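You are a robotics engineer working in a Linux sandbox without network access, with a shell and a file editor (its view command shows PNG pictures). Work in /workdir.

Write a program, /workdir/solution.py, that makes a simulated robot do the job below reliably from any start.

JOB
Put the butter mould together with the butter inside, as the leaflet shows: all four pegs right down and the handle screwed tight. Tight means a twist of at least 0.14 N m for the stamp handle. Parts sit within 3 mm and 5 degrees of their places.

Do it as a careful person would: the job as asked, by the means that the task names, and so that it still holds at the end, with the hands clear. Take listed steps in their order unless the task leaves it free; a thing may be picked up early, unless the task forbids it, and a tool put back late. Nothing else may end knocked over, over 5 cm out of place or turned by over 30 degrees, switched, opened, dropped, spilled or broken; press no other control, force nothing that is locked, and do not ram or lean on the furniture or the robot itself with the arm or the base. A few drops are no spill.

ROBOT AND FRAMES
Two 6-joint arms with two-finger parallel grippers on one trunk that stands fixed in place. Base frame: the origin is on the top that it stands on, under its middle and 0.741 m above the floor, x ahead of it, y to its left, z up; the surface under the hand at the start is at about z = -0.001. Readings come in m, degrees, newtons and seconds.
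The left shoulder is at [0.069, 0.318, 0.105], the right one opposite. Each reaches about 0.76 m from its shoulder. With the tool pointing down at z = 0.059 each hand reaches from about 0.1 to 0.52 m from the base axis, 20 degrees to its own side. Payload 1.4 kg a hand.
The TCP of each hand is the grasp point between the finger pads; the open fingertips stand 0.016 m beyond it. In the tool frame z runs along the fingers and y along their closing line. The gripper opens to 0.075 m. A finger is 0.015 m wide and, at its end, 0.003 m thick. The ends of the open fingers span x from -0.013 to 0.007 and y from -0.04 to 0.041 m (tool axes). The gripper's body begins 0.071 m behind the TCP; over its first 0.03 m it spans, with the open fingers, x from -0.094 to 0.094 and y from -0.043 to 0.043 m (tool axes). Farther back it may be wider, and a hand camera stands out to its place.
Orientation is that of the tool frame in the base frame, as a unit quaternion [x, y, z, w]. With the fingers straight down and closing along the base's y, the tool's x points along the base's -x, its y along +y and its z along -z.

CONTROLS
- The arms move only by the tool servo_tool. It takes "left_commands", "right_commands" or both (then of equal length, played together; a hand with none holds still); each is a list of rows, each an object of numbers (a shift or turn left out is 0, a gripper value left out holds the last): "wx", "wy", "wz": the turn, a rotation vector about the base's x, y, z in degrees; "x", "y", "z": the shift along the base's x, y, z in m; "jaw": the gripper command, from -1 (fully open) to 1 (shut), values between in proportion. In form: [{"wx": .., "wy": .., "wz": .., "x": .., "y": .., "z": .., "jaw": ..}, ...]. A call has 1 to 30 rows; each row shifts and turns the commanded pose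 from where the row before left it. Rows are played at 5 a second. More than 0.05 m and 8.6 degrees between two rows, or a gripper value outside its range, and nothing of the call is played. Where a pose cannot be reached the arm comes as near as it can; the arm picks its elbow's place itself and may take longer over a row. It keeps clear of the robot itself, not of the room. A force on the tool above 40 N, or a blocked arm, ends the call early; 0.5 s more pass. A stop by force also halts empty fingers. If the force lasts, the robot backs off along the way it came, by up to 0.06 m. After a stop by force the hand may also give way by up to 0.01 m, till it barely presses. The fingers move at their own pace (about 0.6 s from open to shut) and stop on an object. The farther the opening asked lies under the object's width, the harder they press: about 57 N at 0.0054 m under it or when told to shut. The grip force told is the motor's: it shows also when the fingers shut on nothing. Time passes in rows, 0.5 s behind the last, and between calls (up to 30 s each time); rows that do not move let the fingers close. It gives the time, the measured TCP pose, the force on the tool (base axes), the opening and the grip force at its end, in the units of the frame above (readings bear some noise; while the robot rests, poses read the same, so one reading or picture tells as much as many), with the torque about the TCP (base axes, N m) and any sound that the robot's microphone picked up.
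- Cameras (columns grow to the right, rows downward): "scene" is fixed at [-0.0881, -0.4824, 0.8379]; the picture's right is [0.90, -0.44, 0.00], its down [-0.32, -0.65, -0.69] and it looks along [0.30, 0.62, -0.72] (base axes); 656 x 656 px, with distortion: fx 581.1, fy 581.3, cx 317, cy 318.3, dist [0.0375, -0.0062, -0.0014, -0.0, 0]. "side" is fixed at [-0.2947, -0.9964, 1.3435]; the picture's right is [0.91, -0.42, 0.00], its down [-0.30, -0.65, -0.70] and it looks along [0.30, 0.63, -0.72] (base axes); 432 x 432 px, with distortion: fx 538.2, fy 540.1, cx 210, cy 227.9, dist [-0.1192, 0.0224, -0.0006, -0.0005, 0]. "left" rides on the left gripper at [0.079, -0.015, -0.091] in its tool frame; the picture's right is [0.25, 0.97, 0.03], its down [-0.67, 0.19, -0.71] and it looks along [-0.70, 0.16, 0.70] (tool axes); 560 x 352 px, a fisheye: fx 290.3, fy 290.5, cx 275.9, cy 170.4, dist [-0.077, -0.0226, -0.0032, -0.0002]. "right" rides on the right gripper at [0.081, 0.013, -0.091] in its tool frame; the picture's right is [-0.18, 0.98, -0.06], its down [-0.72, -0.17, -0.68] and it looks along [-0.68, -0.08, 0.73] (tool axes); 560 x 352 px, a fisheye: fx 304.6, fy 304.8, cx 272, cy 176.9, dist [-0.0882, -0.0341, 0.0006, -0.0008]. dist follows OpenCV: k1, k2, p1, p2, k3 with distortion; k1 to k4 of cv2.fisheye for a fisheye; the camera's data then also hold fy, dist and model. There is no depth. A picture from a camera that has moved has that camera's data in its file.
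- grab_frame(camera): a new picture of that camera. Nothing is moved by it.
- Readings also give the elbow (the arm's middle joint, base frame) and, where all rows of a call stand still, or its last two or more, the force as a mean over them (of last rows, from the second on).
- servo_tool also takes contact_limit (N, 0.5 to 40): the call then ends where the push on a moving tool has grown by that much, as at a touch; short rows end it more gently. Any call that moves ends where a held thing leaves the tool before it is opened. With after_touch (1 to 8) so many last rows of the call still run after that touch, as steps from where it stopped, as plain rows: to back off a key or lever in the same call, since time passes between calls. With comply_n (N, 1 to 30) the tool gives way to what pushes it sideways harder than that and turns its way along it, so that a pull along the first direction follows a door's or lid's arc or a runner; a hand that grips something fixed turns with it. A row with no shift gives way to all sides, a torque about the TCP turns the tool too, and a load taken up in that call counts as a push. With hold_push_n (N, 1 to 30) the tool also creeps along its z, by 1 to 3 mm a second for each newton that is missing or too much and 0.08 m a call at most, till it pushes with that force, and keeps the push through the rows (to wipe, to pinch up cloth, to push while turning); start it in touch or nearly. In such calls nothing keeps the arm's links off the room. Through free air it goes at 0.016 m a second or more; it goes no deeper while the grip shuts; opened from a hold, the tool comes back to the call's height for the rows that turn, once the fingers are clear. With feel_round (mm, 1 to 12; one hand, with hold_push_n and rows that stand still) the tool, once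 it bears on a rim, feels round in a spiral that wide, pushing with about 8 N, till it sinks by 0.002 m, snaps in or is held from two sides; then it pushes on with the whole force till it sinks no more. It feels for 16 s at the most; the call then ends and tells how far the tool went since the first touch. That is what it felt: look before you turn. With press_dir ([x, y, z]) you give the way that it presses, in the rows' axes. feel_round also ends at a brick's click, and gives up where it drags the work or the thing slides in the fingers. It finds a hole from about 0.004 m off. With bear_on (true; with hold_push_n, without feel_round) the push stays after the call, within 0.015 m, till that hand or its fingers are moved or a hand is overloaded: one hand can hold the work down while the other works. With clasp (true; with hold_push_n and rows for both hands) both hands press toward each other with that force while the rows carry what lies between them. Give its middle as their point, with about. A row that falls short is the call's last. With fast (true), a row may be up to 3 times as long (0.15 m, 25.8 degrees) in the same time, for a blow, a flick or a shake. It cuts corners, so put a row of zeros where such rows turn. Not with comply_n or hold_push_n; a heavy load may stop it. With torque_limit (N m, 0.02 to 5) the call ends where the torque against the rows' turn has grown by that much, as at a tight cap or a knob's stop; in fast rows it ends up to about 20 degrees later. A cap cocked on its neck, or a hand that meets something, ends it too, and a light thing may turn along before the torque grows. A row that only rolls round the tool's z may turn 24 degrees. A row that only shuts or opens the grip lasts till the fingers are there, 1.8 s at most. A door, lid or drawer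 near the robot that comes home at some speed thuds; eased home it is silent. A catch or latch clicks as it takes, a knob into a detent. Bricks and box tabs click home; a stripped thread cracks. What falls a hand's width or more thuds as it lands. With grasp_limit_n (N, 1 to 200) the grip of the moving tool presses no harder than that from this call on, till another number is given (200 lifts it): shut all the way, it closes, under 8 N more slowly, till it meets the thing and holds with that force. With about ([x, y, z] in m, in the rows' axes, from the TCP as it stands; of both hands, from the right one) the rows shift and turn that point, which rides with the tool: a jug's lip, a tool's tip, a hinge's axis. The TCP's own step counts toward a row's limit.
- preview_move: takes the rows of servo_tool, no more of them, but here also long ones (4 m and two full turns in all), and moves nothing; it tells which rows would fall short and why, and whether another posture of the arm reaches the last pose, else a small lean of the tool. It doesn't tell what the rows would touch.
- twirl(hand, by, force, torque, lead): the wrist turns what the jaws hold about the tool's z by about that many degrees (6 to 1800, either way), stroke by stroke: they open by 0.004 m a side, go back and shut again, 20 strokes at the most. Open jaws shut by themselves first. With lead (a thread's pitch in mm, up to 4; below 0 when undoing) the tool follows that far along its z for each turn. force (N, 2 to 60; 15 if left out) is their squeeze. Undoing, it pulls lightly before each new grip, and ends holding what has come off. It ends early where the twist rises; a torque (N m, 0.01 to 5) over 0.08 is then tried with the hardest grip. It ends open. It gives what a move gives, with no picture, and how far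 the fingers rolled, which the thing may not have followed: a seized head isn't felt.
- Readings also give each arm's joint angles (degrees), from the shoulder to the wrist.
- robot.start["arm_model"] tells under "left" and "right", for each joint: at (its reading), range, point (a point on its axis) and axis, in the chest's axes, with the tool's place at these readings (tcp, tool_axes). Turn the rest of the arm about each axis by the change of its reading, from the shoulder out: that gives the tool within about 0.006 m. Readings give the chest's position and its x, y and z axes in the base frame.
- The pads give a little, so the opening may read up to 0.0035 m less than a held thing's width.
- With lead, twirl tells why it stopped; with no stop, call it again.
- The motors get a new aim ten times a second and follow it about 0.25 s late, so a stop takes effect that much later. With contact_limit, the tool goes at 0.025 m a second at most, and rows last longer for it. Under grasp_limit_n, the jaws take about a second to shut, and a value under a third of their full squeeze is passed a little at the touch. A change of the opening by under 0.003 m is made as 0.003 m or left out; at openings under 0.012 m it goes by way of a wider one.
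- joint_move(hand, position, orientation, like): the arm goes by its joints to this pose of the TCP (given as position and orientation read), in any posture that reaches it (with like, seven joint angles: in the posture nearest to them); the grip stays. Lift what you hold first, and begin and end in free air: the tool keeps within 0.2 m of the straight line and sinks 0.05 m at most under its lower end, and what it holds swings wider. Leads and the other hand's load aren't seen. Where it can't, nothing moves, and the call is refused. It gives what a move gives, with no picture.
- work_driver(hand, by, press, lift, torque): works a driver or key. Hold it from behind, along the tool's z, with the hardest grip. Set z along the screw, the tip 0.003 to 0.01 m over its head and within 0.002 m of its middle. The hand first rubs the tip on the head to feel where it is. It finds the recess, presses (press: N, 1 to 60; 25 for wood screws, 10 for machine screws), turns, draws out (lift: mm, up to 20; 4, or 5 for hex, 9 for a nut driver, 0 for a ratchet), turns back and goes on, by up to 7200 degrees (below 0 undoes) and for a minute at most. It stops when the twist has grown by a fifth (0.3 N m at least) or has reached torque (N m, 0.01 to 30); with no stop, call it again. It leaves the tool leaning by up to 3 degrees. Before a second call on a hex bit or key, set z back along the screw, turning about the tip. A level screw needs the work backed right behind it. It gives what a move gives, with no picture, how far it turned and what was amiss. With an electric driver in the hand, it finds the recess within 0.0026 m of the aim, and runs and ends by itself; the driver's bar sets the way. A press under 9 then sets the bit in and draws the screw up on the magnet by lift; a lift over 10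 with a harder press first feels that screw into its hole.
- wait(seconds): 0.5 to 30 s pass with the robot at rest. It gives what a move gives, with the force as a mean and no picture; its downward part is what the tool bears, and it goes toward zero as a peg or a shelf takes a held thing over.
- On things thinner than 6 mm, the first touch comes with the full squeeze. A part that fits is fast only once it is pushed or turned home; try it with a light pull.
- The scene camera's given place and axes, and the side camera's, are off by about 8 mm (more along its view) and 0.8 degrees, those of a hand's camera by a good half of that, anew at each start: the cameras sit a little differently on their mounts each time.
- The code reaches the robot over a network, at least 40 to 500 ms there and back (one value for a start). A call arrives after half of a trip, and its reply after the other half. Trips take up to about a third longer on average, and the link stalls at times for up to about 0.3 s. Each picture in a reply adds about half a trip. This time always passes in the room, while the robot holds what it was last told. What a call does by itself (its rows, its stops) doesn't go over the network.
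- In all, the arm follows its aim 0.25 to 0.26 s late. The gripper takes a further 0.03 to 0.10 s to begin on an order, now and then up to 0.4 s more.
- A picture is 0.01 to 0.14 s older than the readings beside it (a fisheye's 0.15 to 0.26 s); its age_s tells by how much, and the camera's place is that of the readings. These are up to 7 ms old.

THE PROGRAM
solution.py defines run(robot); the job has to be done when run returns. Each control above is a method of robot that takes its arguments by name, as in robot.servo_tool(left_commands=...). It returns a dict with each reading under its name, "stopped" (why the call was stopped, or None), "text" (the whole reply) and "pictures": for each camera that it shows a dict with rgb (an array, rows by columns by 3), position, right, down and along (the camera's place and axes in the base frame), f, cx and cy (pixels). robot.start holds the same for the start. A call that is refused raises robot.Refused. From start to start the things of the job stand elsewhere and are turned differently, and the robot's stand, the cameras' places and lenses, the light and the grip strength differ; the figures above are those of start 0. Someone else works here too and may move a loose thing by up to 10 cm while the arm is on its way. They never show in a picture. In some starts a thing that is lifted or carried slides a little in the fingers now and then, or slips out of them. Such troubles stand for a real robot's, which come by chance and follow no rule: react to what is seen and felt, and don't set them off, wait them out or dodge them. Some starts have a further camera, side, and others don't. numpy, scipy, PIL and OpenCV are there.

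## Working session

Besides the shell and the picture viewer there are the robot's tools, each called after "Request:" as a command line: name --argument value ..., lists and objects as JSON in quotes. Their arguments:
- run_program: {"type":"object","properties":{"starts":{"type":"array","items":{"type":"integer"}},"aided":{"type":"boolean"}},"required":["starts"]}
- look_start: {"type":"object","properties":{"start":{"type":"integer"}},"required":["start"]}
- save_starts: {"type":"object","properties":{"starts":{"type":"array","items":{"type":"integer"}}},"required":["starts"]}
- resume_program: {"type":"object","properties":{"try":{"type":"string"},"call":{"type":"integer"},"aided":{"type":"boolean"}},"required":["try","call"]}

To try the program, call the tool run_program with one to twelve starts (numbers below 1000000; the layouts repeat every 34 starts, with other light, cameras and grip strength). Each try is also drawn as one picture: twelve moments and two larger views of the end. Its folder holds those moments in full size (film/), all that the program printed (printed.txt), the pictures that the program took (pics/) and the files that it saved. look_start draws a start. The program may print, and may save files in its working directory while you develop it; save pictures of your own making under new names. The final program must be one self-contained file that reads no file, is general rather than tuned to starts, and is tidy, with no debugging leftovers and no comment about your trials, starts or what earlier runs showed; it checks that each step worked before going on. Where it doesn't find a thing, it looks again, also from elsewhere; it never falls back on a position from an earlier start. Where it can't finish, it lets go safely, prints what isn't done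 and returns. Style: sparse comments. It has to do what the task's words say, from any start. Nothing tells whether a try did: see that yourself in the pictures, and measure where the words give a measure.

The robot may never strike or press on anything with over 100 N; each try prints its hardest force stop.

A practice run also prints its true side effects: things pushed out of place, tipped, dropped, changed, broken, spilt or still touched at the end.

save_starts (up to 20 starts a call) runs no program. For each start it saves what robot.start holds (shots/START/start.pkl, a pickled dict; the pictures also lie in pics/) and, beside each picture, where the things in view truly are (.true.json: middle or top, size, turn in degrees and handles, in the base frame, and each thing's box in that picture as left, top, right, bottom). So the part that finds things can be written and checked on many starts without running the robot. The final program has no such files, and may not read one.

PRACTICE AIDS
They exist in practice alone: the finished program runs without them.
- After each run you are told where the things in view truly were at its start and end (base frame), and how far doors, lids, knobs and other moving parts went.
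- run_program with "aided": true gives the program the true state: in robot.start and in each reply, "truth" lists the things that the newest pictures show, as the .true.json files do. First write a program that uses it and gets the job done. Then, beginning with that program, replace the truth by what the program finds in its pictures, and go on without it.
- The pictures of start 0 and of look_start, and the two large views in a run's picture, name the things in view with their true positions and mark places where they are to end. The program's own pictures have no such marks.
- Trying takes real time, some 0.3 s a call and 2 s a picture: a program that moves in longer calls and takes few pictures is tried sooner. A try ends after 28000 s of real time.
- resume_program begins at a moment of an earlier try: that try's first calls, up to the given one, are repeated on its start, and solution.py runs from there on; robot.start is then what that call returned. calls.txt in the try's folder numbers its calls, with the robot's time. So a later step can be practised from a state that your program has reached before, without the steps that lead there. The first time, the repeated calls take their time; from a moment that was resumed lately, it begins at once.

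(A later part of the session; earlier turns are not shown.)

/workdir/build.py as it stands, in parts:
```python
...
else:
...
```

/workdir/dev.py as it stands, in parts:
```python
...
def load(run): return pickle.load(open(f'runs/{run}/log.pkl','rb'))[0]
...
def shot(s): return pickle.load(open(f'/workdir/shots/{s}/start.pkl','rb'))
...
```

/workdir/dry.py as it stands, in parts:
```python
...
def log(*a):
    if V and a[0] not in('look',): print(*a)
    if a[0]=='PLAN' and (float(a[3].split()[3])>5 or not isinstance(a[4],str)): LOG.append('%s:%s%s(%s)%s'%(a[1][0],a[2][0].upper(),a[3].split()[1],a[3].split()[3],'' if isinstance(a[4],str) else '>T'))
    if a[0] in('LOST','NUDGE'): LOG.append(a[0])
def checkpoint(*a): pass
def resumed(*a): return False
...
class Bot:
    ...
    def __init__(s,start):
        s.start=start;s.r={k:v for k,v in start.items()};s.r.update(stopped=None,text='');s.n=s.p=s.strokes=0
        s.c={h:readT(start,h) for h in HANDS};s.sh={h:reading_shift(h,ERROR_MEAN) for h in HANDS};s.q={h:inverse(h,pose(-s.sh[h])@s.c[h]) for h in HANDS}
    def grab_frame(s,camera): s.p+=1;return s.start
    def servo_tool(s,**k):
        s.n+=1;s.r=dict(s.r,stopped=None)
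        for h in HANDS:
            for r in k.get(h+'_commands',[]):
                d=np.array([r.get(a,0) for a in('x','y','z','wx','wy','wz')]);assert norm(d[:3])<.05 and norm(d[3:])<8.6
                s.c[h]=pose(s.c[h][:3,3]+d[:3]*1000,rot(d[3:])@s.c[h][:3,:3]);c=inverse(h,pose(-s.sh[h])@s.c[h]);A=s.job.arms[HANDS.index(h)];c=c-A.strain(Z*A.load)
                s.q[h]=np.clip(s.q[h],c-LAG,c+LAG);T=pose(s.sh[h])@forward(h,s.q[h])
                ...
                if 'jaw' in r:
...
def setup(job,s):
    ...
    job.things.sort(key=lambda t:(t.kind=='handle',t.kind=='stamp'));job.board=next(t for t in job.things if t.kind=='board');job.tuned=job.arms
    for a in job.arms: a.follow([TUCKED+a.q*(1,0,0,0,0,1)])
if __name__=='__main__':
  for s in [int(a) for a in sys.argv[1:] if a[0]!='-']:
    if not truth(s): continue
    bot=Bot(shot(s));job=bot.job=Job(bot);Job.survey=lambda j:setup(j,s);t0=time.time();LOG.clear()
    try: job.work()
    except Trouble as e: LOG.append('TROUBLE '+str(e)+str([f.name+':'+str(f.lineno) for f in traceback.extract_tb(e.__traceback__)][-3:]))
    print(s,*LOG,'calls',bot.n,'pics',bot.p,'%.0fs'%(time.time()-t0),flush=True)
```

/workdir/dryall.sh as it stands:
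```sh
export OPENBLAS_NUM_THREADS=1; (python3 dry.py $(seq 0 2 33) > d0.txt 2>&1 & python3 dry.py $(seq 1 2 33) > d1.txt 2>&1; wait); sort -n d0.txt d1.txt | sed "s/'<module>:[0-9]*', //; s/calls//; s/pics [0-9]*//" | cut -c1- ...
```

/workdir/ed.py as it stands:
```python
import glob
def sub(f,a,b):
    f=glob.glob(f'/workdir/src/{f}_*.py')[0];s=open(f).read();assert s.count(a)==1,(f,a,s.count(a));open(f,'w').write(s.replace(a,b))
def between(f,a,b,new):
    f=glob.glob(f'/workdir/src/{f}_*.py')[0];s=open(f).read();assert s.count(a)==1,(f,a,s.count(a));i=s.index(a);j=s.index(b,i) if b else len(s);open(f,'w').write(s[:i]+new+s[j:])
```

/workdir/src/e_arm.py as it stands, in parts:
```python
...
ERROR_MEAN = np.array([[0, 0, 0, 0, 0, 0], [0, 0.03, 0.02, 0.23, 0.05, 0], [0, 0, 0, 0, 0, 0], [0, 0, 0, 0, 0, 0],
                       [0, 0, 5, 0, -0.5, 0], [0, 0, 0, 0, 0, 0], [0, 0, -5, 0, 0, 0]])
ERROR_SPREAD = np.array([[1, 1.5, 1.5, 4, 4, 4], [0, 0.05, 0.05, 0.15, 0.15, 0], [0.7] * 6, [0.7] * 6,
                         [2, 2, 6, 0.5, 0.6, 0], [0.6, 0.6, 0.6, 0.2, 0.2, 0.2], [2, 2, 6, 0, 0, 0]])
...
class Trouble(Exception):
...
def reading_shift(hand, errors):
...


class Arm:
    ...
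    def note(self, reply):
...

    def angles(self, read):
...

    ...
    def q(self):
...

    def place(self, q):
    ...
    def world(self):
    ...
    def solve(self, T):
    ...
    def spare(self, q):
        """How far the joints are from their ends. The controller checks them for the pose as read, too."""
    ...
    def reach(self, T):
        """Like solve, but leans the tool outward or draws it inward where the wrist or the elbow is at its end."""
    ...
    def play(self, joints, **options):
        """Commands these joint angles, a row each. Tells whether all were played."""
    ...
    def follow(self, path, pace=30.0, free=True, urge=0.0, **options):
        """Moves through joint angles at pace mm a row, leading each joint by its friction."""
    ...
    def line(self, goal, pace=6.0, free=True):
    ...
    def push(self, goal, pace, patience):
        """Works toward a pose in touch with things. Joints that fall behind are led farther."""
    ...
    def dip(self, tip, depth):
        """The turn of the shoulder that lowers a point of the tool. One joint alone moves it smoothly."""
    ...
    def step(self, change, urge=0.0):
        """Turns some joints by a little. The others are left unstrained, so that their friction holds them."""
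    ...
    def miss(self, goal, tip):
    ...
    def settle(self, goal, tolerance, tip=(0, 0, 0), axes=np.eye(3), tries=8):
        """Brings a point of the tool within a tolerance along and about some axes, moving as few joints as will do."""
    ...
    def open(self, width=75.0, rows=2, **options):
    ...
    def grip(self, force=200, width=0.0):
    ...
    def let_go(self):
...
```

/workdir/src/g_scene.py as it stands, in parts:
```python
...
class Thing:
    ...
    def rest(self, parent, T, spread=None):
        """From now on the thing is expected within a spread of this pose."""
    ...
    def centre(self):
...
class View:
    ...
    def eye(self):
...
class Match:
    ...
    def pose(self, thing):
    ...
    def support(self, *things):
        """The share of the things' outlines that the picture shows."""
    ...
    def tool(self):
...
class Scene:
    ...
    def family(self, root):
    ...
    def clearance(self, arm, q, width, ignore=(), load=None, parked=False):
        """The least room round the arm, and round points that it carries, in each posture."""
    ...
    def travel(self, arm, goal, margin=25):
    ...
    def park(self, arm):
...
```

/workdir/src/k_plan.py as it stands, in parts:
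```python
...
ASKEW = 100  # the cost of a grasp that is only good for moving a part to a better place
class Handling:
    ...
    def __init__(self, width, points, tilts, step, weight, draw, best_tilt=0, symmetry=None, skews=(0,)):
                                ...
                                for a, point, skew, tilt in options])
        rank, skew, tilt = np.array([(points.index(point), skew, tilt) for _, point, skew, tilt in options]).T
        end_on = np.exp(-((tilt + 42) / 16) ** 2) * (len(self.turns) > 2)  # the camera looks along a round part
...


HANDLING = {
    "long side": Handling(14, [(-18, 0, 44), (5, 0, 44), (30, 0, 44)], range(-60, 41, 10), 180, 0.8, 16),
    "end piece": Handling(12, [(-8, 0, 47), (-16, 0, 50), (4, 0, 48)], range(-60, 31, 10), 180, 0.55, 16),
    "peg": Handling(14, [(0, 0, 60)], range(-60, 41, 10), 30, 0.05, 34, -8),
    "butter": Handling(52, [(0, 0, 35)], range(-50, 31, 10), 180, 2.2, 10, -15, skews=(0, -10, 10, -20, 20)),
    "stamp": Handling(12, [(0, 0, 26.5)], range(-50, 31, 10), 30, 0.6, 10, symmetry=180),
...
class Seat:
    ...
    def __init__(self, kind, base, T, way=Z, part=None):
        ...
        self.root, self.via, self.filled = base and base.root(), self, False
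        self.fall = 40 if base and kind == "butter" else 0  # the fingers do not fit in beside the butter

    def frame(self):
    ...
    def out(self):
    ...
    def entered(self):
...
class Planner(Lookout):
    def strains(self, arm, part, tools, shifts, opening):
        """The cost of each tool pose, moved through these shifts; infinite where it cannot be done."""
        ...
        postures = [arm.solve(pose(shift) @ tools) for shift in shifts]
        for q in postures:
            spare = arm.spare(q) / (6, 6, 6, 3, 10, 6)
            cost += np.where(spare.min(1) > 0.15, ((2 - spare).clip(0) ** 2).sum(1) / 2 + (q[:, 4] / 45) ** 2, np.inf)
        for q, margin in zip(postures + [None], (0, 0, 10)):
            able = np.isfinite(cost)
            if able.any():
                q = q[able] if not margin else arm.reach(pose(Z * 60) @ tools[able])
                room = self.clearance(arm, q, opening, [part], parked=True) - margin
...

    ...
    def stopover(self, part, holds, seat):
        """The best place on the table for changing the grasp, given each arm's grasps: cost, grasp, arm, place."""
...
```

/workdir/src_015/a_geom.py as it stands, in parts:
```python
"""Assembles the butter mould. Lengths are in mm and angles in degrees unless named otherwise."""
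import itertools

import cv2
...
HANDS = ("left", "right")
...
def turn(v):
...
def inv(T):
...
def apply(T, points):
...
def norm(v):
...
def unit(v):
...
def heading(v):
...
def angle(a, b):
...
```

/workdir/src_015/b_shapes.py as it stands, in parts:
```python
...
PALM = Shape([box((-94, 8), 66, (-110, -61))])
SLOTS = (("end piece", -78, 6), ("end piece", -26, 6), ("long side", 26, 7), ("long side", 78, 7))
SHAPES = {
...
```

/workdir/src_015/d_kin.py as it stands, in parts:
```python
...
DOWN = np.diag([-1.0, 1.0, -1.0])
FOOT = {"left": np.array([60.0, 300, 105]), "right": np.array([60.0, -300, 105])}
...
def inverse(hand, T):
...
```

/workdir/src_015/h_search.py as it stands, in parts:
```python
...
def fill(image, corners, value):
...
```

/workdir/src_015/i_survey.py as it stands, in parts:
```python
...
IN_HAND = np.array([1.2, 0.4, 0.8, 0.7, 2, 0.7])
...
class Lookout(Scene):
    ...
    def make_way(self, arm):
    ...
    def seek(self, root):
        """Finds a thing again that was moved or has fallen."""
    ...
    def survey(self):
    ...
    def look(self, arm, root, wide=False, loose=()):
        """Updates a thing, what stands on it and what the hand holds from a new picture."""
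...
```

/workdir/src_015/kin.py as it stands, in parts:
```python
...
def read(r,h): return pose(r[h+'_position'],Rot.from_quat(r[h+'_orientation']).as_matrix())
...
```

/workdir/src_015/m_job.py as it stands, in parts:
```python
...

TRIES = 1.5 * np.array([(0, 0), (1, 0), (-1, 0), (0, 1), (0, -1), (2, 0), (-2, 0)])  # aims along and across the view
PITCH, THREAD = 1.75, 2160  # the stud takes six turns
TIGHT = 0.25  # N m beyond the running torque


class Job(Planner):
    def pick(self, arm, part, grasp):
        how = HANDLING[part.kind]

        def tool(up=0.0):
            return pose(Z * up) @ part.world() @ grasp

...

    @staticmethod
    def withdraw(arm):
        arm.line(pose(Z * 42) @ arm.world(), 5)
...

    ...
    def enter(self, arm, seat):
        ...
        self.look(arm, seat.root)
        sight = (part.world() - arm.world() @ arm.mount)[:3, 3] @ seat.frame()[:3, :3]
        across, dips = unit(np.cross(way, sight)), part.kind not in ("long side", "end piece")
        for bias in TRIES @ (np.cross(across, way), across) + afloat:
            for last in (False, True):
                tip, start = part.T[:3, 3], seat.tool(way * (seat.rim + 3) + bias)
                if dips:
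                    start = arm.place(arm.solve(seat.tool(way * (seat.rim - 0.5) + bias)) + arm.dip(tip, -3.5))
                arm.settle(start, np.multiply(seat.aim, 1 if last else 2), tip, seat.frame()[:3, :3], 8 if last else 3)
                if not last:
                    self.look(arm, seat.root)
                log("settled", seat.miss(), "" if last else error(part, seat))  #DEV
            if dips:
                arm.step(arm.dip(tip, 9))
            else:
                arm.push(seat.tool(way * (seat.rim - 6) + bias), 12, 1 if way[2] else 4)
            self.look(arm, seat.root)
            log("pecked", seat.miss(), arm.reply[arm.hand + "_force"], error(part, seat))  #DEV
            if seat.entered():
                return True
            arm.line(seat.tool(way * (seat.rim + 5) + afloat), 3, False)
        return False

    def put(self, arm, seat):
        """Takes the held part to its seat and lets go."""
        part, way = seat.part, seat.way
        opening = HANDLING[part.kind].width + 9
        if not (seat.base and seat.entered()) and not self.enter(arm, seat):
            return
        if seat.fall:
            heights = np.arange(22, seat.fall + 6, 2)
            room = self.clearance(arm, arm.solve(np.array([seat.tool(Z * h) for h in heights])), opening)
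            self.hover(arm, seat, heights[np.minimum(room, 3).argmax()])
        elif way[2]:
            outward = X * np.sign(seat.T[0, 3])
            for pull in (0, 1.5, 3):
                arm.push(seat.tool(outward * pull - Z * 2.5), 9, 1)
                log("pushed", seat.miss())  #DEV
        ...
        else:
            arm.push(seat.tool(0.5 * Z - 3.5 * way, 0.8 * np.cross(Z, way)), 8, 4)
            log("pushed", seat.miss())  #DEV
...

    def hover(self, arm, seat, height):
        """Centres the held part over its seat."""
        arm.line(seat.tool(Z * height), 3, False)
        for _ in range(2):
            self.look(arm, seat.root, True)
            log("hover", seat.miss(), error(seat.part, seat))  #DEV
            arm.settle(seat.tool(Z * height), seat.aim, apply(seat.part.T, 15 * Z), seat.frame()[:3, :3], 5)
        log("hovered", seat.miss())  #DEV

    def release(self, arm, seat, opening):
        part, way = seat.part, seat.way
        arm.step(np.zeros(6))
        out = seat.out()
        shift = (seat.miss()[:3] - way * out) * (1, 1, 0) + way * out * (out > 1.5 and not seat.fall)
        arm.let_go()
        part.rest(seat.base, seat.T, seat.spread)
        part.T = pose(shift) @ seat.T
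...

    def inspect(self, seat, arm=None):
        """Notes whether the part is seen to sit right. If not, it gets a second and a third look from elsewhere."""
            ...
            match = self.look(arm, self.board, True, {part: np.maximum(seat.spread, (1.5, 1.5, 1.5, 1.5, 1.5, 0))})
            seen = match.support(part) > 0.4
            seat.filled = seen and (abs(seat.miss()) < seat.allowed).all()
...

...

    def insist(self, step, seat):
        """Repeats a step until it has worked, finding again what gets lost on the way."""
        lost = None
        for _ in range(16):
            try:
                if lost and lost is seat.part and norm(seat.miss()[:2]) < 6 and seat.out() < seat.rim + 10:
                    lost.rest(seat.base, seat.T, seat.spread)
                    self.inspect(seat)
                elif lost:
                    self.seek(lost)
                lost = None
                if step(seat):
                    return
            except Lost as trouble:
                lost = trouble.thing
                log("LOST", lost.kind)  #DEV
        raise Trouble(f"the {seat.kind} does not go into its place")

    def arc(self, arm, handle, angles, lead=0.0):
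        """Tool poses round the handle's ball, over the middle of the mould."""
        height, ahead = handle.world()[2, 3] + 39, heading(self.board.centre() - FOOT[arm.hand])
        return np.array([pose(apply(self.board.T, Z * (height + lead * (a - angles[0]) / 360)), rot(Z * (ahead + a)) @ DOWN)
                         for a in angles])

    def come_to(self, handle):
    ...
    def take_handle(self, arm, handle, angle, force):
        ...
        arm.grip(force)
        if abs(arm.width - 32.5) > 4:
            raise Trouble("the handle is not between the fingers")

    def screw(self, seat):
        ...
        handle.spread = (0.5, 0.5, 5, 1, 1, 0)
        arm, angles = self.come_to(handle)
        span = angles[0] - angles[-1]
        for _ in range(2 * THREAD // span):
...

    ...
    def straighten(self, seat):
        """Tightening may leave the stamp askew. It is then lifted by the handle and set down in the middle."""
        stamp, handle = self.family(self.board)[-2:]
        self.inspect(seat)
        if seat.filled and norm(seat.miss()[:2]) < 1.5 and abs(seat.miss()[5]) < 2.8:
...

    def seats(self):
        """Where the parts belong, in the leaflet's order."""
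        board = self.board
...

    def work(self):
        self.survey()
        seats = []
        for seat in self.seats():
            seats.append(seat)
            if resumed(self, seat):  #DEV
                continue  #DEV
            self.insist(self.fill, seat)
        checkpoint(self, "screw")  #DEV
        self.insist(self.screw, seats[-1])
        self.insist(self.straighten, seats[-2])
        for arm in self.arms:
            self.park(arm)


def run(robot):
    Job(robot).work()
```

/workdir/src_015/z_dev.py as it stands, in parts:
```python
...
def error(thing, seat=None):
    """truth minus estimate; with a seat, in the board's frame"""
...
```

```bash
cd /workdir && cat > edit4.py <<'EOF'
from ed import *
sub('k','''[(-8, 0, 47), (-16, 0, 50), (4, 0, 48)]''','''[(-8, 0, 47), (-16, 0, 50), (4, 0, 48), (56, 0, 50)]''')
between('m','''        sight = (part.world()''','''    def put(self''','''        sight = (part.world() - arm.world() @ arm.mount)[:3, 3] @ seat.frame()[:3, :3]
        across, dips = unit(np.cross(way, sight)), part.kind not in PLATES
        drift = np.zeros(3)
        for bias in TRIES @ (np.cross(across, way), across) * (0.4 if seat.fall else 1) + afloat:
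            for last in (False, True):
                tip, start = part.T[:3, 3], seat.tool(way * (seat.rim + 3) + bias - drift)
                if dips:
                    start = arm.place(arm.solve(seat.tool(way * (seat.rim - 0.5) + bias - drift)) + arm.dip(tip, -3.5))
                arm.settle(start, np.multiply(seat.aim, 1 if last else 2), tip, seat.frame()[:3, :3], 8 if last else 3)
                if not last:
                    self.look(arm, seat.root)
                log("settled", seat.miss(), "" if last else error(part, seat))  #DEV
            for _ in range(2):
                if dips:
                    arm.step(arm.dip(tip, seat.out() - seat.rim + (10 if seat.fall else 6)))
                else:
                    arm.push(seat.tool(way * (seat.rim - 6) + bias - drift), 12, 1 if way[2] else 4)
                if seat.entered() or seat.out() > seat.rim - 1:
                    break
            strayed = seat.miss()[:3] - way * seat.out() - bias
            drift = (drift + 0.7 * strayed * (abs(strayed) > 0.5)).clip(-2.5, 2.5)
            self.look(arm, seat.root)
            log("pecked", seat.miss(), strayed, arm.reply[arm.hand + "_force"], error(part, seat))  #DEV
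            if seat.entered():
                return True
            arm.line(seat.tool(way * (seat.rim + 5) + afloat), 3, False)
        raise Trouble(f"the {part.kind} does not go into its place")

''')
sub('m','''            self.hover(arm, seat, heights[np.minimum(room, 3).argmax()])
''','''            part.rest(arm, part.T, IN_HAND * (0.08, 0.08, 0.08, 0.08, 1, 0.08))  # the walls hide too much of it
            if not self.hover(arm, seat, heights[np.minimum(room, 3).argmax()]):
                part.rest(arm, part.T, 2 * IN_HAND)
                arm.line(pose(Z * (seat.rim + 15 - seat.out())) @ arm.world(), 3, False)
                return
''')
between('m','''    def hover(self''','''    def release(self''','''    def hover(self, arm, seat, height):
        """Centres the held part over its seat. Tells whether it hangs free."""
        arm.line(seat.tool(Z * height), 3, False)
        for _ in range(4):
            self.look(arm, seat.root, not seat.fall)
            log("hover", seat.miss(), error(seat.part, seat))  #DEV
            if norm(seat.miss()[3:5]) > 8:
                return False
            before = arm.q
            arm.settle(seat.tool(Z * height), seat.aim, apply(seat.part.T, 15 * Z), seat.frame()[:3, :3], 5)
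            if abs(arm.q - before).max() < 0.5:
                break
        log("hovered", seat.miss())  #DEV
        return True

''')
sub('m','''seen = match.support(part) > 0.4''','''seen = match.support(part) > (0.62 if seat.fall else 0.5)''')
between('m','''    def insist(self''','''    def arc(self''','''    def insist(self, step, seat):
        """Repeats a step until it has worked, finding again what gets lost on the way."""
        lost, troubles = None, []
        for _ in range(20):
            try:
                if lost and lost is seat.part and norm(seat.miss()[:2]) < 6 and seat.out() < seat.rim + 10:
                    lost.rest(seat.base, seat.T, seat.spread)
                    self.inspect(seat)
                elif lost:
                    self.seek(lost)
                lost = None
                if step(seat):
                    return
            except Lost as trouble:
                lost = trouble.thing
                log("LOST", lost.kind)  #DEV
            except Trouble as trouble:
                log("TROUBLE", trouble)  #DEV
                troubles.append(trouble)
                if len(troubles) == 3:
                    raise
        raise Trouble(f"the {seat.kind} does not stay in its place")

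''')
sub('m','''        if abs(arm.width - 32.5) > 4:
''','''        if abs(arm.width - 32.5) > 4:
            arm.open(48)
''')
sub('m','''        stamp, handle = self.family(self.board)[-2:]
''','''        stamp, handle = seat.part, self.seats[-1].part
''')
between('m','''    def seats(self):''','''        """Where''','''    def close_up(self, sides, ends):
        """The frame creeps in its play. Where it stands out, the end piece is pushed home again."""
        for end in 2 * ends:
            self.inspect(end)
            log("CREEP", np.array([seat.miss()[:3] @ end.way for seat in sides + [end]]))  #DEV
            if max(seat.miss()[:3] @ end.way for seat in sides + [end]) > 1.7:
                end.filled, end.beyond = False, 1.5
                with contextlib.suppress(Trouble):
                    self.insist(self.fill, end)

    def leaflet(self):
''')
sub('m','''0.5 * Z - 3.5 * way''','''0.5 * Z - seat.beyond * way''')
sub('m','''outward * pull - Z * 2.5''','''outward * pull - seat.beyond * way''')
sub('k','''        self.fall = 40''','''        self.beyond = 2.5 if way[2] else 3.5  # how far past the seat a push is aimed
        self.fall = 40''')
sub('a','''import itertools
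''','''import contextlib
import itertools
''')
sub('b','''SLOTS = (''','''PLATES = ("long side", "end piece")
SLOTS = (''')
between('m','''    def work(self):''',None,'''    def work(self):
        self.survey()
        for seat in self.leaflet():
            self.seats.append(seat)
            if resumed(self, seat):  #DEV
                continue  #DEV
            self.insist(self.fill, seat)
        checkpoint(self, "screw")  #DEV
        self.insist(self.screw, self.seats[-1])
        self.tight = True
        self.insist(self.straighten, self.seats[-2])
        self.close_up(self.seats[:2], self.seats[2:4])
        for seat in self.seats[2:8]:
            self.inspect(seat)
            self.insist(self.fill, seat)

    def stand_back(self):
        """Sets down what is still held and takes the hands clear."""
        for arm in self.arms:
            with contextlib.suppress(Trouble, self.robot.Refused):
                if arm.held:
                    seat, hold = self.seats[-1], (inv(arm.held.T)[None], np.zeros(1))
                    seated = any(s.part is arm.held and s.entered() for s in self.seats)
                    seat.via = None if seated else self.stopover(arm.held, {arm: hold}, seat)[3]
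                    if seat.via:
                        self.fill(seat)
                    else:
                        arm.open(arm.width + 9 * bool(arm.let_go()))
                        self.withdraw(arm)
            with contextlib.suppress(Trouble, self.robot.Refused):
                self.park(arm)

    def undone(self):
        missing = list(PARTS)
        for seat in self.seats:
            if seat.filled:
                missing.remove(seat.kind)
        return [f"{kind} not in its place" for kind in missing] + ["handle not tight"] * (not self.tight)


def run(robot):
    job = Job(robot)
    try:
        job.work()
    except (Trouble, robot.Refused) as trouble:
        print(f"Giving up: {trouble}.")
        log(traceback.format_exc())  #DEV
    job.stand_back()
    print(f"Not done: {', '.join(job.undone())}." if job.undone() else "The mould is together and the handle is tight.")
''')
sub('m','''class Job(Planner):
''','''class Job(Planner):
    def __init__(self, robot):
        super().__init__(robot)
        self.seats, self.tight = [], False

''')
sub('m','''TRIES = 1.5''','''PARTS = 2 * PLATES + 4 * ("peg",) + ("butter", "stamp", "handle")
TRIES = 1.5''')
s=open('dry.py').read()
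s=s.replace("s.n+=1;s.r=dict(s.r,stopped=None)","s.n+=1;s.r=dict(s.r,stopped=None,text='')")
s=s.replace("c=inverse(h,pose(-s.sh[h])@s.c[h]);A=","u=inverse(h,s.c[h])\n                if u[3]>-2 or u[2]<-74: LOG.append('LIMIT')\n                c=inverse(h,pose(-s.sh[h])@s.c[h]);A=")
s=s.replace("s.sh={h:reading_shift(h,ERROR_MEAN) for h in HANDS}","s.err={h:ERROR_MEAN+ERROR_SPREAD*np.random.normal(size=(7,6))*(np.arange(7)==0)[:,None] for h in HANDS};s.sh={h:reading_shift(h,s.err[h]) for h in HANDS}")
s=s.replace("    for a in job.arms: a.follow(","    for a in job.arms: a.errors=job.robot.err[a.hand];a.note(a.reply)\n    for a in job.arms: a.follow(")
s=s.replace("bot=Bot(shot(s))","np.random.seed(s+int(os.environ.get('SEED',0)));bot=Bot(shot(s))")
s=s.replace("if a[0] in('LOST','NUDGE'): LOG.append(a[0])","if a[0] in('LOST','TROUBLE'): LOG.append(a[0]+' '+str(a[1]))")
s=s.replace("if __name__","_cu=Job.close_up\ndef cu(j,sides,ends):\n    for e in ends: e.part.T=pose(e.way*2.2)@e.part.T\n    _cu(j,sides,ends)\nJob.close_up=cu\nif __name__")
s=s.replace("try: job.work()","try: job.work();job.stand_back()")
open('dry.py','w').write(s)
EOF
python3 edit4.py && time sh dryall.sh
```

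```text
0  291  13s
1 l:L50(8.6) l:L60(12.3) e:L50(10.7) e:L50(10.1) h:L-60(122.2)>T LOST handle TROUBLE no hand can turn the handle TROUBLE no hand can turn the handle TROUBLE no hand can turn the handle TROUBLE no hand
2  330  12s
3 p:L60(10.8) b:L50(7.8) h:L-75(6.5)  293  11s
4  287  11s
5 LIMIT LIMIT LIMIT LIMIT LIMIT LIMIT LIMIT LIMIT LIMIT LIMIT LIMIT LIMIT LIMIT LIMIT LIMIT LIMIT LIMIT LIMIT LIMIT LIMIT LIMIT LIMIT  271  11s
7 p:L30(7.4) h:L-65(6.6)>T  301  31s
8 b:R10(3.0)>T h:L95(10.5)>T TROUBLE no hand can turn the handle TROUBLE no hand can turn the handle TROUBLE no hand can turn the handle TROUBLE no hand can turn the handle['insist:222', 'screw:273', 
9 e:R-0(6.4)>T  332  17s
10  291  11s
11 b:R30(11.0) h:L80(5.3) TROUBLE no hand can turn the handle TROUBLE no hand can turn the handle TROUBLE no hand can turn the handle TROUBLE no hand can turn the handle['insist:222', 'screw:273', 'co
12 TROUBLE no hand can turn the handle TROUBLE no hand can turn the handle TROUBLE no hand can turn the handle TROUBLE no hand can turn the handle['insist:222', 'screw:273', 'come_to:251']  215  7s
13 e:L30(4.1)>T  290  14s
14 h:L-40(4.0)>T  309  45s
15 l:L40(6.8) h:L-85(9.4)>T e:L10(8.5) e:L10(8.7)  285  41s
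16 h:L-75(7.5)>T  295  32s
17 l:L40(5.4) l:L50(8.5) e:L40(6.7) h:L90(10.3)>T  287  31s
18  284  12s
19  292  10s
20 p:R40(12.7) b:R20(9.4) h:L65(7.0) TROUBLE no hand can turn the handle TROUBLE no hand can turn the handle TROUBLE no hand can turn the handle TROUBLE no hand can turn the handle['insist:222', 'scre
21  281  10s
22  284  11s
23  274  11s
24 TROUBLE no hand can take the long side TROUBLE no hand can take the long side TROUBLE no hand can take the long side TROUBLE no hand can take the long side['insist:222', 'fill:208', 'fetch:75']  18
25  255  9s
26 p:L60(12.5) h:L-85(8.6)>T  266  30s
27  347  12s
28 b:L50(8.9)  295  12s
29 l:L40(6.1) l:L50(10.3)>T LIMIT TROUBLE no hand can turn the handle TROUBLE no hand can turn the handle TROUBLE no hand can turn the handle TROUBLE no hand can turn the handle['insist:222', 'screw:2
30 b:R10(109.4)>T h:L100(10.2)>T  299  43s
31 h:R75(7.5)  271  10s
32 b:R10(2.0)>T h:L70(5.1)  296  17s
33 l:L60(12.3) TROUBLE no hand can take the long side TROUBLE no hand can take the long side TROUBLE no hand can take the long side TROUBLE no hand can take the long side['insist:222', 'fill:208', 'fe
real	4m52.987s
user	9m23.692s
sys	0m1.393s
```

```bash
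cd /workdir && cat why.py; cat > t32.py <<'EOF'
exec(open('dev.py').read())
np.set_printoptions(precision=1)
Zs=[];S=[]
for f in sorted(glob.glob('runs/01[0-5]*/log.pkl')):
    d=pickle.load(open(f,'rb'))
    if not isinstance(d,dict) or not d.get('states'): continue
    st=d['states'][min(d['states'])]
    for h,a in zip(HANDS,st['arms']):
        if h in st['tuned'] and a['errors'].shape==(7,6): Zs.append(a['errors'][0]);S.append(reading_shift(h,a['errors']))
Zs=np.array(Zs);S=np.array(S)
print(len(Zs));print(Zs.mean(0),Zs.std(0),Zs.min(0),Zs.max(0));print(S.mean(0),S.std(0),S.min(0),S.max(0));print(np.sort(Zs[:,3]))
EOF
python3 t32.py
```

```text
"""why.py START KIND: why grasps fail"""
__name__='x';exec(open('dry.py').read())
np.set_printoptions(precision=0)
s=int(sys.argv[1]);kind=sys.argv[2]
bot=Bot(shot(s));job=bot.job=Job(bot);setup(job,s)
for seat in job.seats():
    if seat.kind==kind: break
    P=[t for t in job.things if t.kind==seat.kind and not t.parent] or [Thing(seat.kind,pose())]
    seat.part=P[0];P[0].rest(seat.base,seat.T)
part=[t for t in job.things if t.kind==kind][0];how=HANDLING[kind]
print(part.centre(),'yaw %.0f'%heading(part.T[:,0]),'board',job.board.centre(),'%.0f'%heading(job.board.T[:,0]))
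def blocker(a,q,w):
    c,r=a.balls(q[None],w);o=[]
    for n,sh,T in [(t.kind,t.shape,t.world()) for t in job.things if t is not part]+[('pole',POLE,pose())]:
        d=sh.gap(apply(inv(T),c[0,:-2]))-r[:-2];o.append((d.min(),n,d.argmin()))
    d=c[0,:-2,2]-r[:-2];o.append((d.min(),'table',d.argmin()))
    return '%.0f(%.0f %s b%d)'%(job.clearance(a,q[None],w,[part],parked=True)[0],*min(o))
for a in job.arms:
  for where,tools in(('pick',part.T@how.grasps),('put',pose(Z*seat.fall)@seat.frame()@seat.T@how.grasps)):
    if where not in sys.argv: continue
    for T in tools:
        if abs(T[2,1])>.26 or T[2,2]>-.3: continue
        q=a.solve(T)
        if (np.minimum(q-LOW,HIGH-q)>-4).all(): print(a.hand,where,'tilt %.0f'%(np.arcsin(-T[2,0])/RAD),q,blocker(a,q,how.width+8),blocker(a,a.reach(pose(Z*60)@T),how.width+8))
41
[-0.1  0.2 -0.1  0.8  0.2  0.5] [0.4 0.4 0.5 2.4 1.4 2.6] [-1.2 -0.5 -0.8 -5.1 -2.2 -3.8] [1.  0.9 1.5 4.7 3.6 5.5]
[-2.8 -0.2 -0.9] [10.1  4.7  3.5] [-19.3  -9.6  -8.5] [24.4 12.8  5.7]
[-5.1 -4.6 -3.1 -3.1 -2.5 -2.1 -1.5 -1.3 -1.2 -1.1 -0.9 -0.9 -0.6 -0.4  0.2  0.7  0.7  1.   1.2  1.2  1.3  1.4  1.4  1.4  1.5  1.5  1.7  1.8  2.   2.1  2.2  2.5  2.6
  3.   3.4  3.5  3.6  4.4  4.7  4.7  4.7]
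```

```bash
cd /workdir && cat > edit5.py <<'EOF'
from ed import *
between('m','''    def arc(self''','''    @staticmethod
    def tighten''','''    def arc(self, handle, stroke, lead=0.0):
        """Tool poses round the handle's ball, over the middle of the mould."""
        height = handle.world()[2, 3] + 33
        return np.array([pose(apply(self.board.T, Z * (height - lead * k * STRIDE / 360))) @ grasp
                         for k, grasp in enumerate(stroke)])

    def come_to(self, handle):
        """Puts open fingers round the handle. Gives the arm and the grasps through which it can turn."""
        options = []
        for arm, tilt in itertools.product(self.tuned, (0, -4, -8, -14)):
            ahead = self.board.centre() - FOOT[arm.hand]
            grasps = [turn(Z * (heading(ahead) + a)) @ turn(Y * tilt) @ pose(6 * Z, DOWN) for a in range(102, -103, -STRIDE)]
            able = np.isfinite(self.strains(arm, handle, self.arc(handle, grasps), [0 * Z, -10 * Z], 48))
            for good, run in itertools.groupby(zip(grasps, able), lambda item: item[1]):
                stroke = [grasp for grasp, _ in run]
                if good and len(stroke) > 5:
                    options.append((len(stroke) - norm(ahead) / 30 + tilt / 3, arm, stroke))
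        if not options:
            raise Trouble("no hand can turn the handle")
        _, arm, stroke = max(options, key=lambda option: option[0])
        middle = [stroke[len(stroke) // 2]]
        log("STROKE", arm.hand, len(stroke), round(angle(-Z, stroke[0][:3, 2])))  #DEV
        self.make_way(arm)
        self.travel(arm, arm.reach(pose(Z * 45) @ self.arc(handle, middle)[0]))
        self.look(arm, self.board, True)
        arm.open(48)
        arm.line(self.arc(handle, middle)[0])
        return arm, stroke

    def take_handle(self, arm, handle, grasp, force):
        if self.look(arm, self.board, True).support(handle) < 0.4:
            raise Trouble("the handle is off its stud")
        arm.settle(self.arc(handle, [grasp])[0], (1, 1, 1.5, 1.5, 1.5, 5), tries=4)
        arm.grip(force)
        if abs(arm.width - 32.5) > 4:
            arm.open(48)
            raise Trouble("the handle is not between the fingers")

    def screw(self, seat):
        """Turns the handle down in strokes, the last ones slowly, until it is tight."""
        handle, rolled, running = seat.part, 0, [0.07]
        handle.spread = (0.5, 0.5, 5, 1, 1, 0)
        arm, stroke = self.come_to(handle)
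        span = STRIDE * (len(stroke) - 1)
        for _ in range(2 * THREAD // span):
            now = abs(arm.solve(self.arc(handle, stroke))[:, 5] - arm.q[5]).argmin()
            arm.follow(arm.reach(self.arc(handle, stroke[now::-1])), 35)
            force, pace = (40, 9) if rolled + span > THREAD - 100 or seat.out() < -7.5 else (18, 35)
            self.take_handle(arm, handle, stroke[0], force)
            turning = arm.follow(arm.reach(self.arc(handle, stroke, PITCH)), pace, False, torque_limit=0.12)
            rolled += span
            log("stroke", pace, turning, arm.torque, seat.out().round(1), seat.base.T[:3, 3], error(handle))  #DEV
            if turning and arm.torque < np.median(running) + 0.12:
                running.append(arm.torque)
            elif self.tighten(arm, np.median(running) + TIGHT) and seat.out() < -5:
                arm.step(np.zeros(6))
                arm.open(48)
                self.withdraw(arm)
                return True
            arm.open(48)
        raise Trouble("the handle does not get tight")

''')
sub('m','''        arm, angles = self.come_to(handle)
        self.take_handle(arm, handle, angles[len(angles) // 2], 40)''','''        arm, stroke = self.come_to(handle)
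        self.take_handle(arm, handle, stroke[len(stroke) // 2], 40)''')
sub('m','''TIGHT = 0.25''','''STRIDE = 6  # degrees between the poses of a stroke
TIGHT = 0.25''')
s=open('dry.py').read()
s=s.replace("ERROR_SPREAD*np.random.normal(size=(7,6))*","np.array([.8,.8,.9,5.5,3,5])*np.where(np.arange(6)==3,float(os.environ.get('WR',-1)),np.random.uniform(-1,1,size=(7,6)))*")
s=s.replace("    if a[0] in('LOST'","    if a[0]=='STROKE' and (a[2]<28 or a[3]): LOG.append('S%s%d/%d'%(a[1][0],a[2],a[3]))\n    if a[0] in('LOST'")
s=s.replace("print(s,*LOG,","print(s,*dict.fromkeys(LOG),").replace("LOG.append('LIMIT')","LOG.append('LIMIT %.0f %.0f'%(u[2]//10*10,u[3]))")
open('dry.py','w').write(s)
EOF
python3 edit5.py; sed -i 's/job.seats()/job.leaflet()/' why.py; time sh dryall.sh
```

```text
0  272  11s
1 l:L50(9.0) l:L60(12.7) e:L50(10.6) e:L50(10.2) h:L-60(122.6)>T Sl23/14 TROUBLE no hand can take the end piece e:L10(8.5)  279  34s
2  296  10s
3 p:R-40(9.9) b:L50(7.3) h:L-75(7.1)  297  11s
4  289  10s
5 Sr27/4  275  10s
7 p:L30(8.3) b:L-30(9.4) h:L-65(6.8)>T  281  27s
8 b:L50(6.5) h:L90(8.0)  277  10s
9 Sl35/4  316  11s
10  299  10s
11 b:R10(2.9)>T Sl31/4  274  14s
12 Sl35/4  279  9s
13 e:L30(4.3)>T  294  14s
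14 h:L-40(4.8)>T Sr35/4  314  41s
15 l:L40(6.6) l:L40(7.2)>T b:R50(38.8) h:L-105(12.1)>T Sl25/14 TROUBLE no hand can take the end piece  261  43s
16 h:L-75(7.7)>T  294  29s
17 l:L50(8.1) l:L60(13.2) e:L40(6.7) h:R55(118.2)>T  291  39s
18  292  11s
19  289  10s
20 b:R20(9.4) h:L65(6.1) Sl29/4  253  10s
21 Sl35/4  273  10s
22 p:L30(6.8)  271  9s
23  276  11s
24 TROUBLE no hand can take the long side TROUBLE no hand can take the long side['insist:223', 'fill:209', 'fetch:76']  18  1s
25 Sl35/4 e:L-10(7.5)  251  9s
26 p:L30(7.3) p:L60(12.7) h:L-85(8.5)>T Sl35/4  274  27s
27 Sr35/4  274  9s
28 b:R10(3.2)>T  305  17s
29 l:L40(6.3) l:L50(10.6)>T LIMIT -80 -14 LIMIT -80 -19  304  12s
30 p:R-30(6.3) b:R20(110.1)>T h:L105(11.1)>T Sr31/4 e:R10(8.7)  295  37s
31 h:R85(10.1)>T  297  43s
32 b:R10(2.0)>T h:L70(5.2)  278  18s
33 l:L60(12.4) TROUBLE no hand can take the long side TROUBLE no hand can take the long side['insist:223', 'fill:209', 'fetch:76']  19  1s
real	5m9.259s
user	9m23.654s
sys	0m1.036s
```

```bash
cd /workdir && cat > t33.py <<'EOF'
__name__='x';exec(open('dry.py').read())
np.set_printoptions(precision=0)
for s in map(int,sys.argv[1:]):
    np.random.seed(s);bot=Bot(shot(s));job=bot.job=Job(bot);setup(job,s)
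    for part in [t for t in job.things if t.kind in PLATES]:
      for a in job.arms:
        d=part.centre()-FOOT[a.hand]
        if norm(d)>750: continue
        how=HANDLING[part.kind];T=part.T@how.grasps
        q=a.solve(T);sp=np.minimum(a.spare(q),a.spare(a.solve(pose(Z*16)@T)));ok=(sp/(6,6,6,3,10,6)).min(1)>.15
        room=job.clearance(a,q,how.width+8,[part],parked=True)
        g,c=job.grasps(a,part,part.T)
        k=np.argmax(np.minimum(sp.min(1),room))
        print(s,part.kind,a.hand,'r %.0f rel %.0f'%(norm(d[:2]),(heading(part.T[:,0])-heading(d)+90)%180-90),'kin',ok.sum(),'free',(ok&(room>0)).sum(),'final',len(g),c.min().round(1) if len(g) else '','best',q[k],room[k].round())
EOF
python3 t33.py 24 33 1 29
```

```text
24 end piece left r 304 rel -88 kin 66 free 66 final 33 0.0 best [ -5.   8.  18. -25. -19. -84.] 25.0
24 end piece right r 684 rel 30 kin 0 free 0 final 0  best [ 57.  65. -50. -63.  29.  21.] 5.0
24 end piece left r 356 rel -90 kin 68 free 68 final 34 0.0 best [ -4.  19.   4. -22. -19. -86.] 25.0
24 end piece right r 712 rel 33 kin 0 free 0 final 0  best [ 53.  78. -76. -50.  32.  23.] 6.0
24 long side left r 407 rel -89 kin 45 free 45 final 24 0.0 best [  9.  33. -10. -17.  -9.  81.] 18.0
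24 long side right r 742 rel 37 kin 0 free 0 final 0  best [ 51.  77. -76. -36.  30.  32.] 6.0
24 long side left r 460 rel -89 kin 0 free 0 final 0  best [  9.  46. -33.  -8.  -9.  82.] 18.0
33 end piece left r 634 rel 18 kin 6 free 6 final 6 6.3 best [  1.  48. -25. -65.  14.  18.] 20.0
33 end piece left r 652 rel 22 kin 4 free 4 final 4 7.8 best [ -6.  48. -19. -80.  22.  18.] 13.0
33 long side left r 674 rel 26 kin 1 free 1 final 1 9.3 best [-10.  55. -31. -74.  26.  21.] 7.0
33 long side left r 699 rel 29 kin 0 free 0 final 0  best [-15.  67. -54. -62.  28.  23.] 7.0
1 end piece left r 611 rel 12 kin 8 free 6 final 6 4.6 best [  9.  45. -20. -68.  13.  14.] 20.0
1 end piece left r 624 rel 17 kin 7 free 4 final 4 6.4 best [  3.  44. -20. -67.  18.  18.] 19.0
1 long side left r 641 rel 21 kin 4 free 4 final 4 6.5 best [ -2.  50. -29. -63.  22.  22.] 18.0
1 long side left r 661 rel 26 kin 2 free 2 final 2 9.4 best [ -8.  51. -24. -77.  30.  22.] 9.0
29 end piece left r 474 rel 39 kin 19 free 19 final 19 1.1 best [  6.  29.  -5. -40.  21.  40.] 25.0
29 end piece left r 509 rel 44 kin 15 free 15 final 15 2.5 best [ -1.  34.  -8. -46.  31.  44.] 20.0
29 long side left r 547 rel 47 kin 8 free 8 final 8 4.5 best [ -5.  44. -24. -39.  32.  47.] 18.0
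29 long side left r 586 rel 51 kin 4 free 4 final 4 7.5 best [ -8.  54. -30. -58.  48.  40.] 7.0
```

```bash
cd /workdir && cat > edit6.py <<'EOF'
from ed import *
sub('k','''[(-18, 0, 44), (5, 0, 44), (30, 0, 44)], range''','''[(-18, 0, 44), (5, 0, 44), (30, 0, 44), (-44, 0, 48), (-66, 0, 36)],
                          range''')
sub('k','''(4, 0, 48), (56, 0, 50)], range''','''(4, 0, 48), (56, 0, 50), (-56, 0, 52)],
                          range''')
between('k','''        rank, skew, tilt = np''','''

HANDLING = ''','''        rank, x, skew, tilt = np.array([(points.index(point), point[0], *rest) for _, point, *rest in options]).T
        end_on = np.exp(-((tilt + 42) / 16) ** 2) * (len(self.turns) > 2)  # the camera looks along a round part
        self.costs = (rank / 2 + (x / 45) ** 4 + ASKEW * (skew != 0) + abs(skew) / 3
                      + (3 * (tilt - best_tilt) / tilts[0]) ** 2 + 8 * end_on)
''')
between('k','''        for q in postures:
            spare''','''        for q, margin in''','''        for q in postures:
            spare = arm.spare(q)
            lean = (0.5 - spare[:, 3]).clip(0, 4)  # leaning the tool a little relieves the wrist
            spare = (spare + np.outer(lean, np.eye(6)[3])) / (6, 6, 6, 3, 10, 6)
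            strain = ((2 - spare).clip(0) ** 2).sum(1) / 2 + (q[:, 4] / 45) ** 2 + 4 * lean
            cost += np.where(spare.min(1) > 0.15, strain, np.inf)
''')
sub('m','''able = np.isfinite(self.strains(arm, handle, self.arc(handle, grasps), [0 * Z, -10 * Z], 48))''','''able = self.strains(arm, handle, self.arc(handle, grasps), [0 * Z, -10 * Z], 48) < 2''')
EOF
python3 edit6.py; export OPENBLAS_NUM_THREADS=1; (python3 dry.py 24 33 29 3 & python3 dry.py 1 15 12 17; wait) | cut -c1-220; python3 build.py
```

```text
24 l:L-10(8.5) p:L30(6.4) p:L60(11.2) e:L-0(5.2) e:L-0(5.5) calls 282 pics 109 10s
33 l:L60(12.4) l:L60(15.2) e:L50(9.9) e:L50(11.7)>T h:L130(125.0)>T Sl23/14 e:L10(9.9) e:L40(12.5) calls 286 pics 115 23s
1 l:L50(9.0) l:L50(11.7) e:L40(10.3) e:L50(10.2) h:L-60(122.6)>T Sl23/14 e:L40(12.0) e:L10(10.9) calls 290 pics 112 35s
29 l:L40(6.3) l:L50(10.6)>T LIMIT -80 -14 LIMIT -80 -19 e:L-0(6.1) e:L-0(6.0) calls 304 pics 112 13s
3 p:R-40(9.9) b:L40(6.8) h:L-75(7.1) e:L-0(5.3) e:L-0(5.8) calls 297 pics 109 11s
15 l:L40(6.6) l:L40(11.8) b:L-20(10.6) h:L-105(12.1)>T Sl25/14 e:L40(11.4) e:L10(11.1) calls 266 pics 112 37s
12 Sl35/4 e:L-0(5.4) e:L-0(5.7) calls 279 pics 109 9s
17 l:L50(8.2) l:L60(13.3) e:L40(6.7) h:L95(13.6)>T e:L-0(6.0) e:L-0(5.6) calls 288 pics 112 30s
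1968 lines
```

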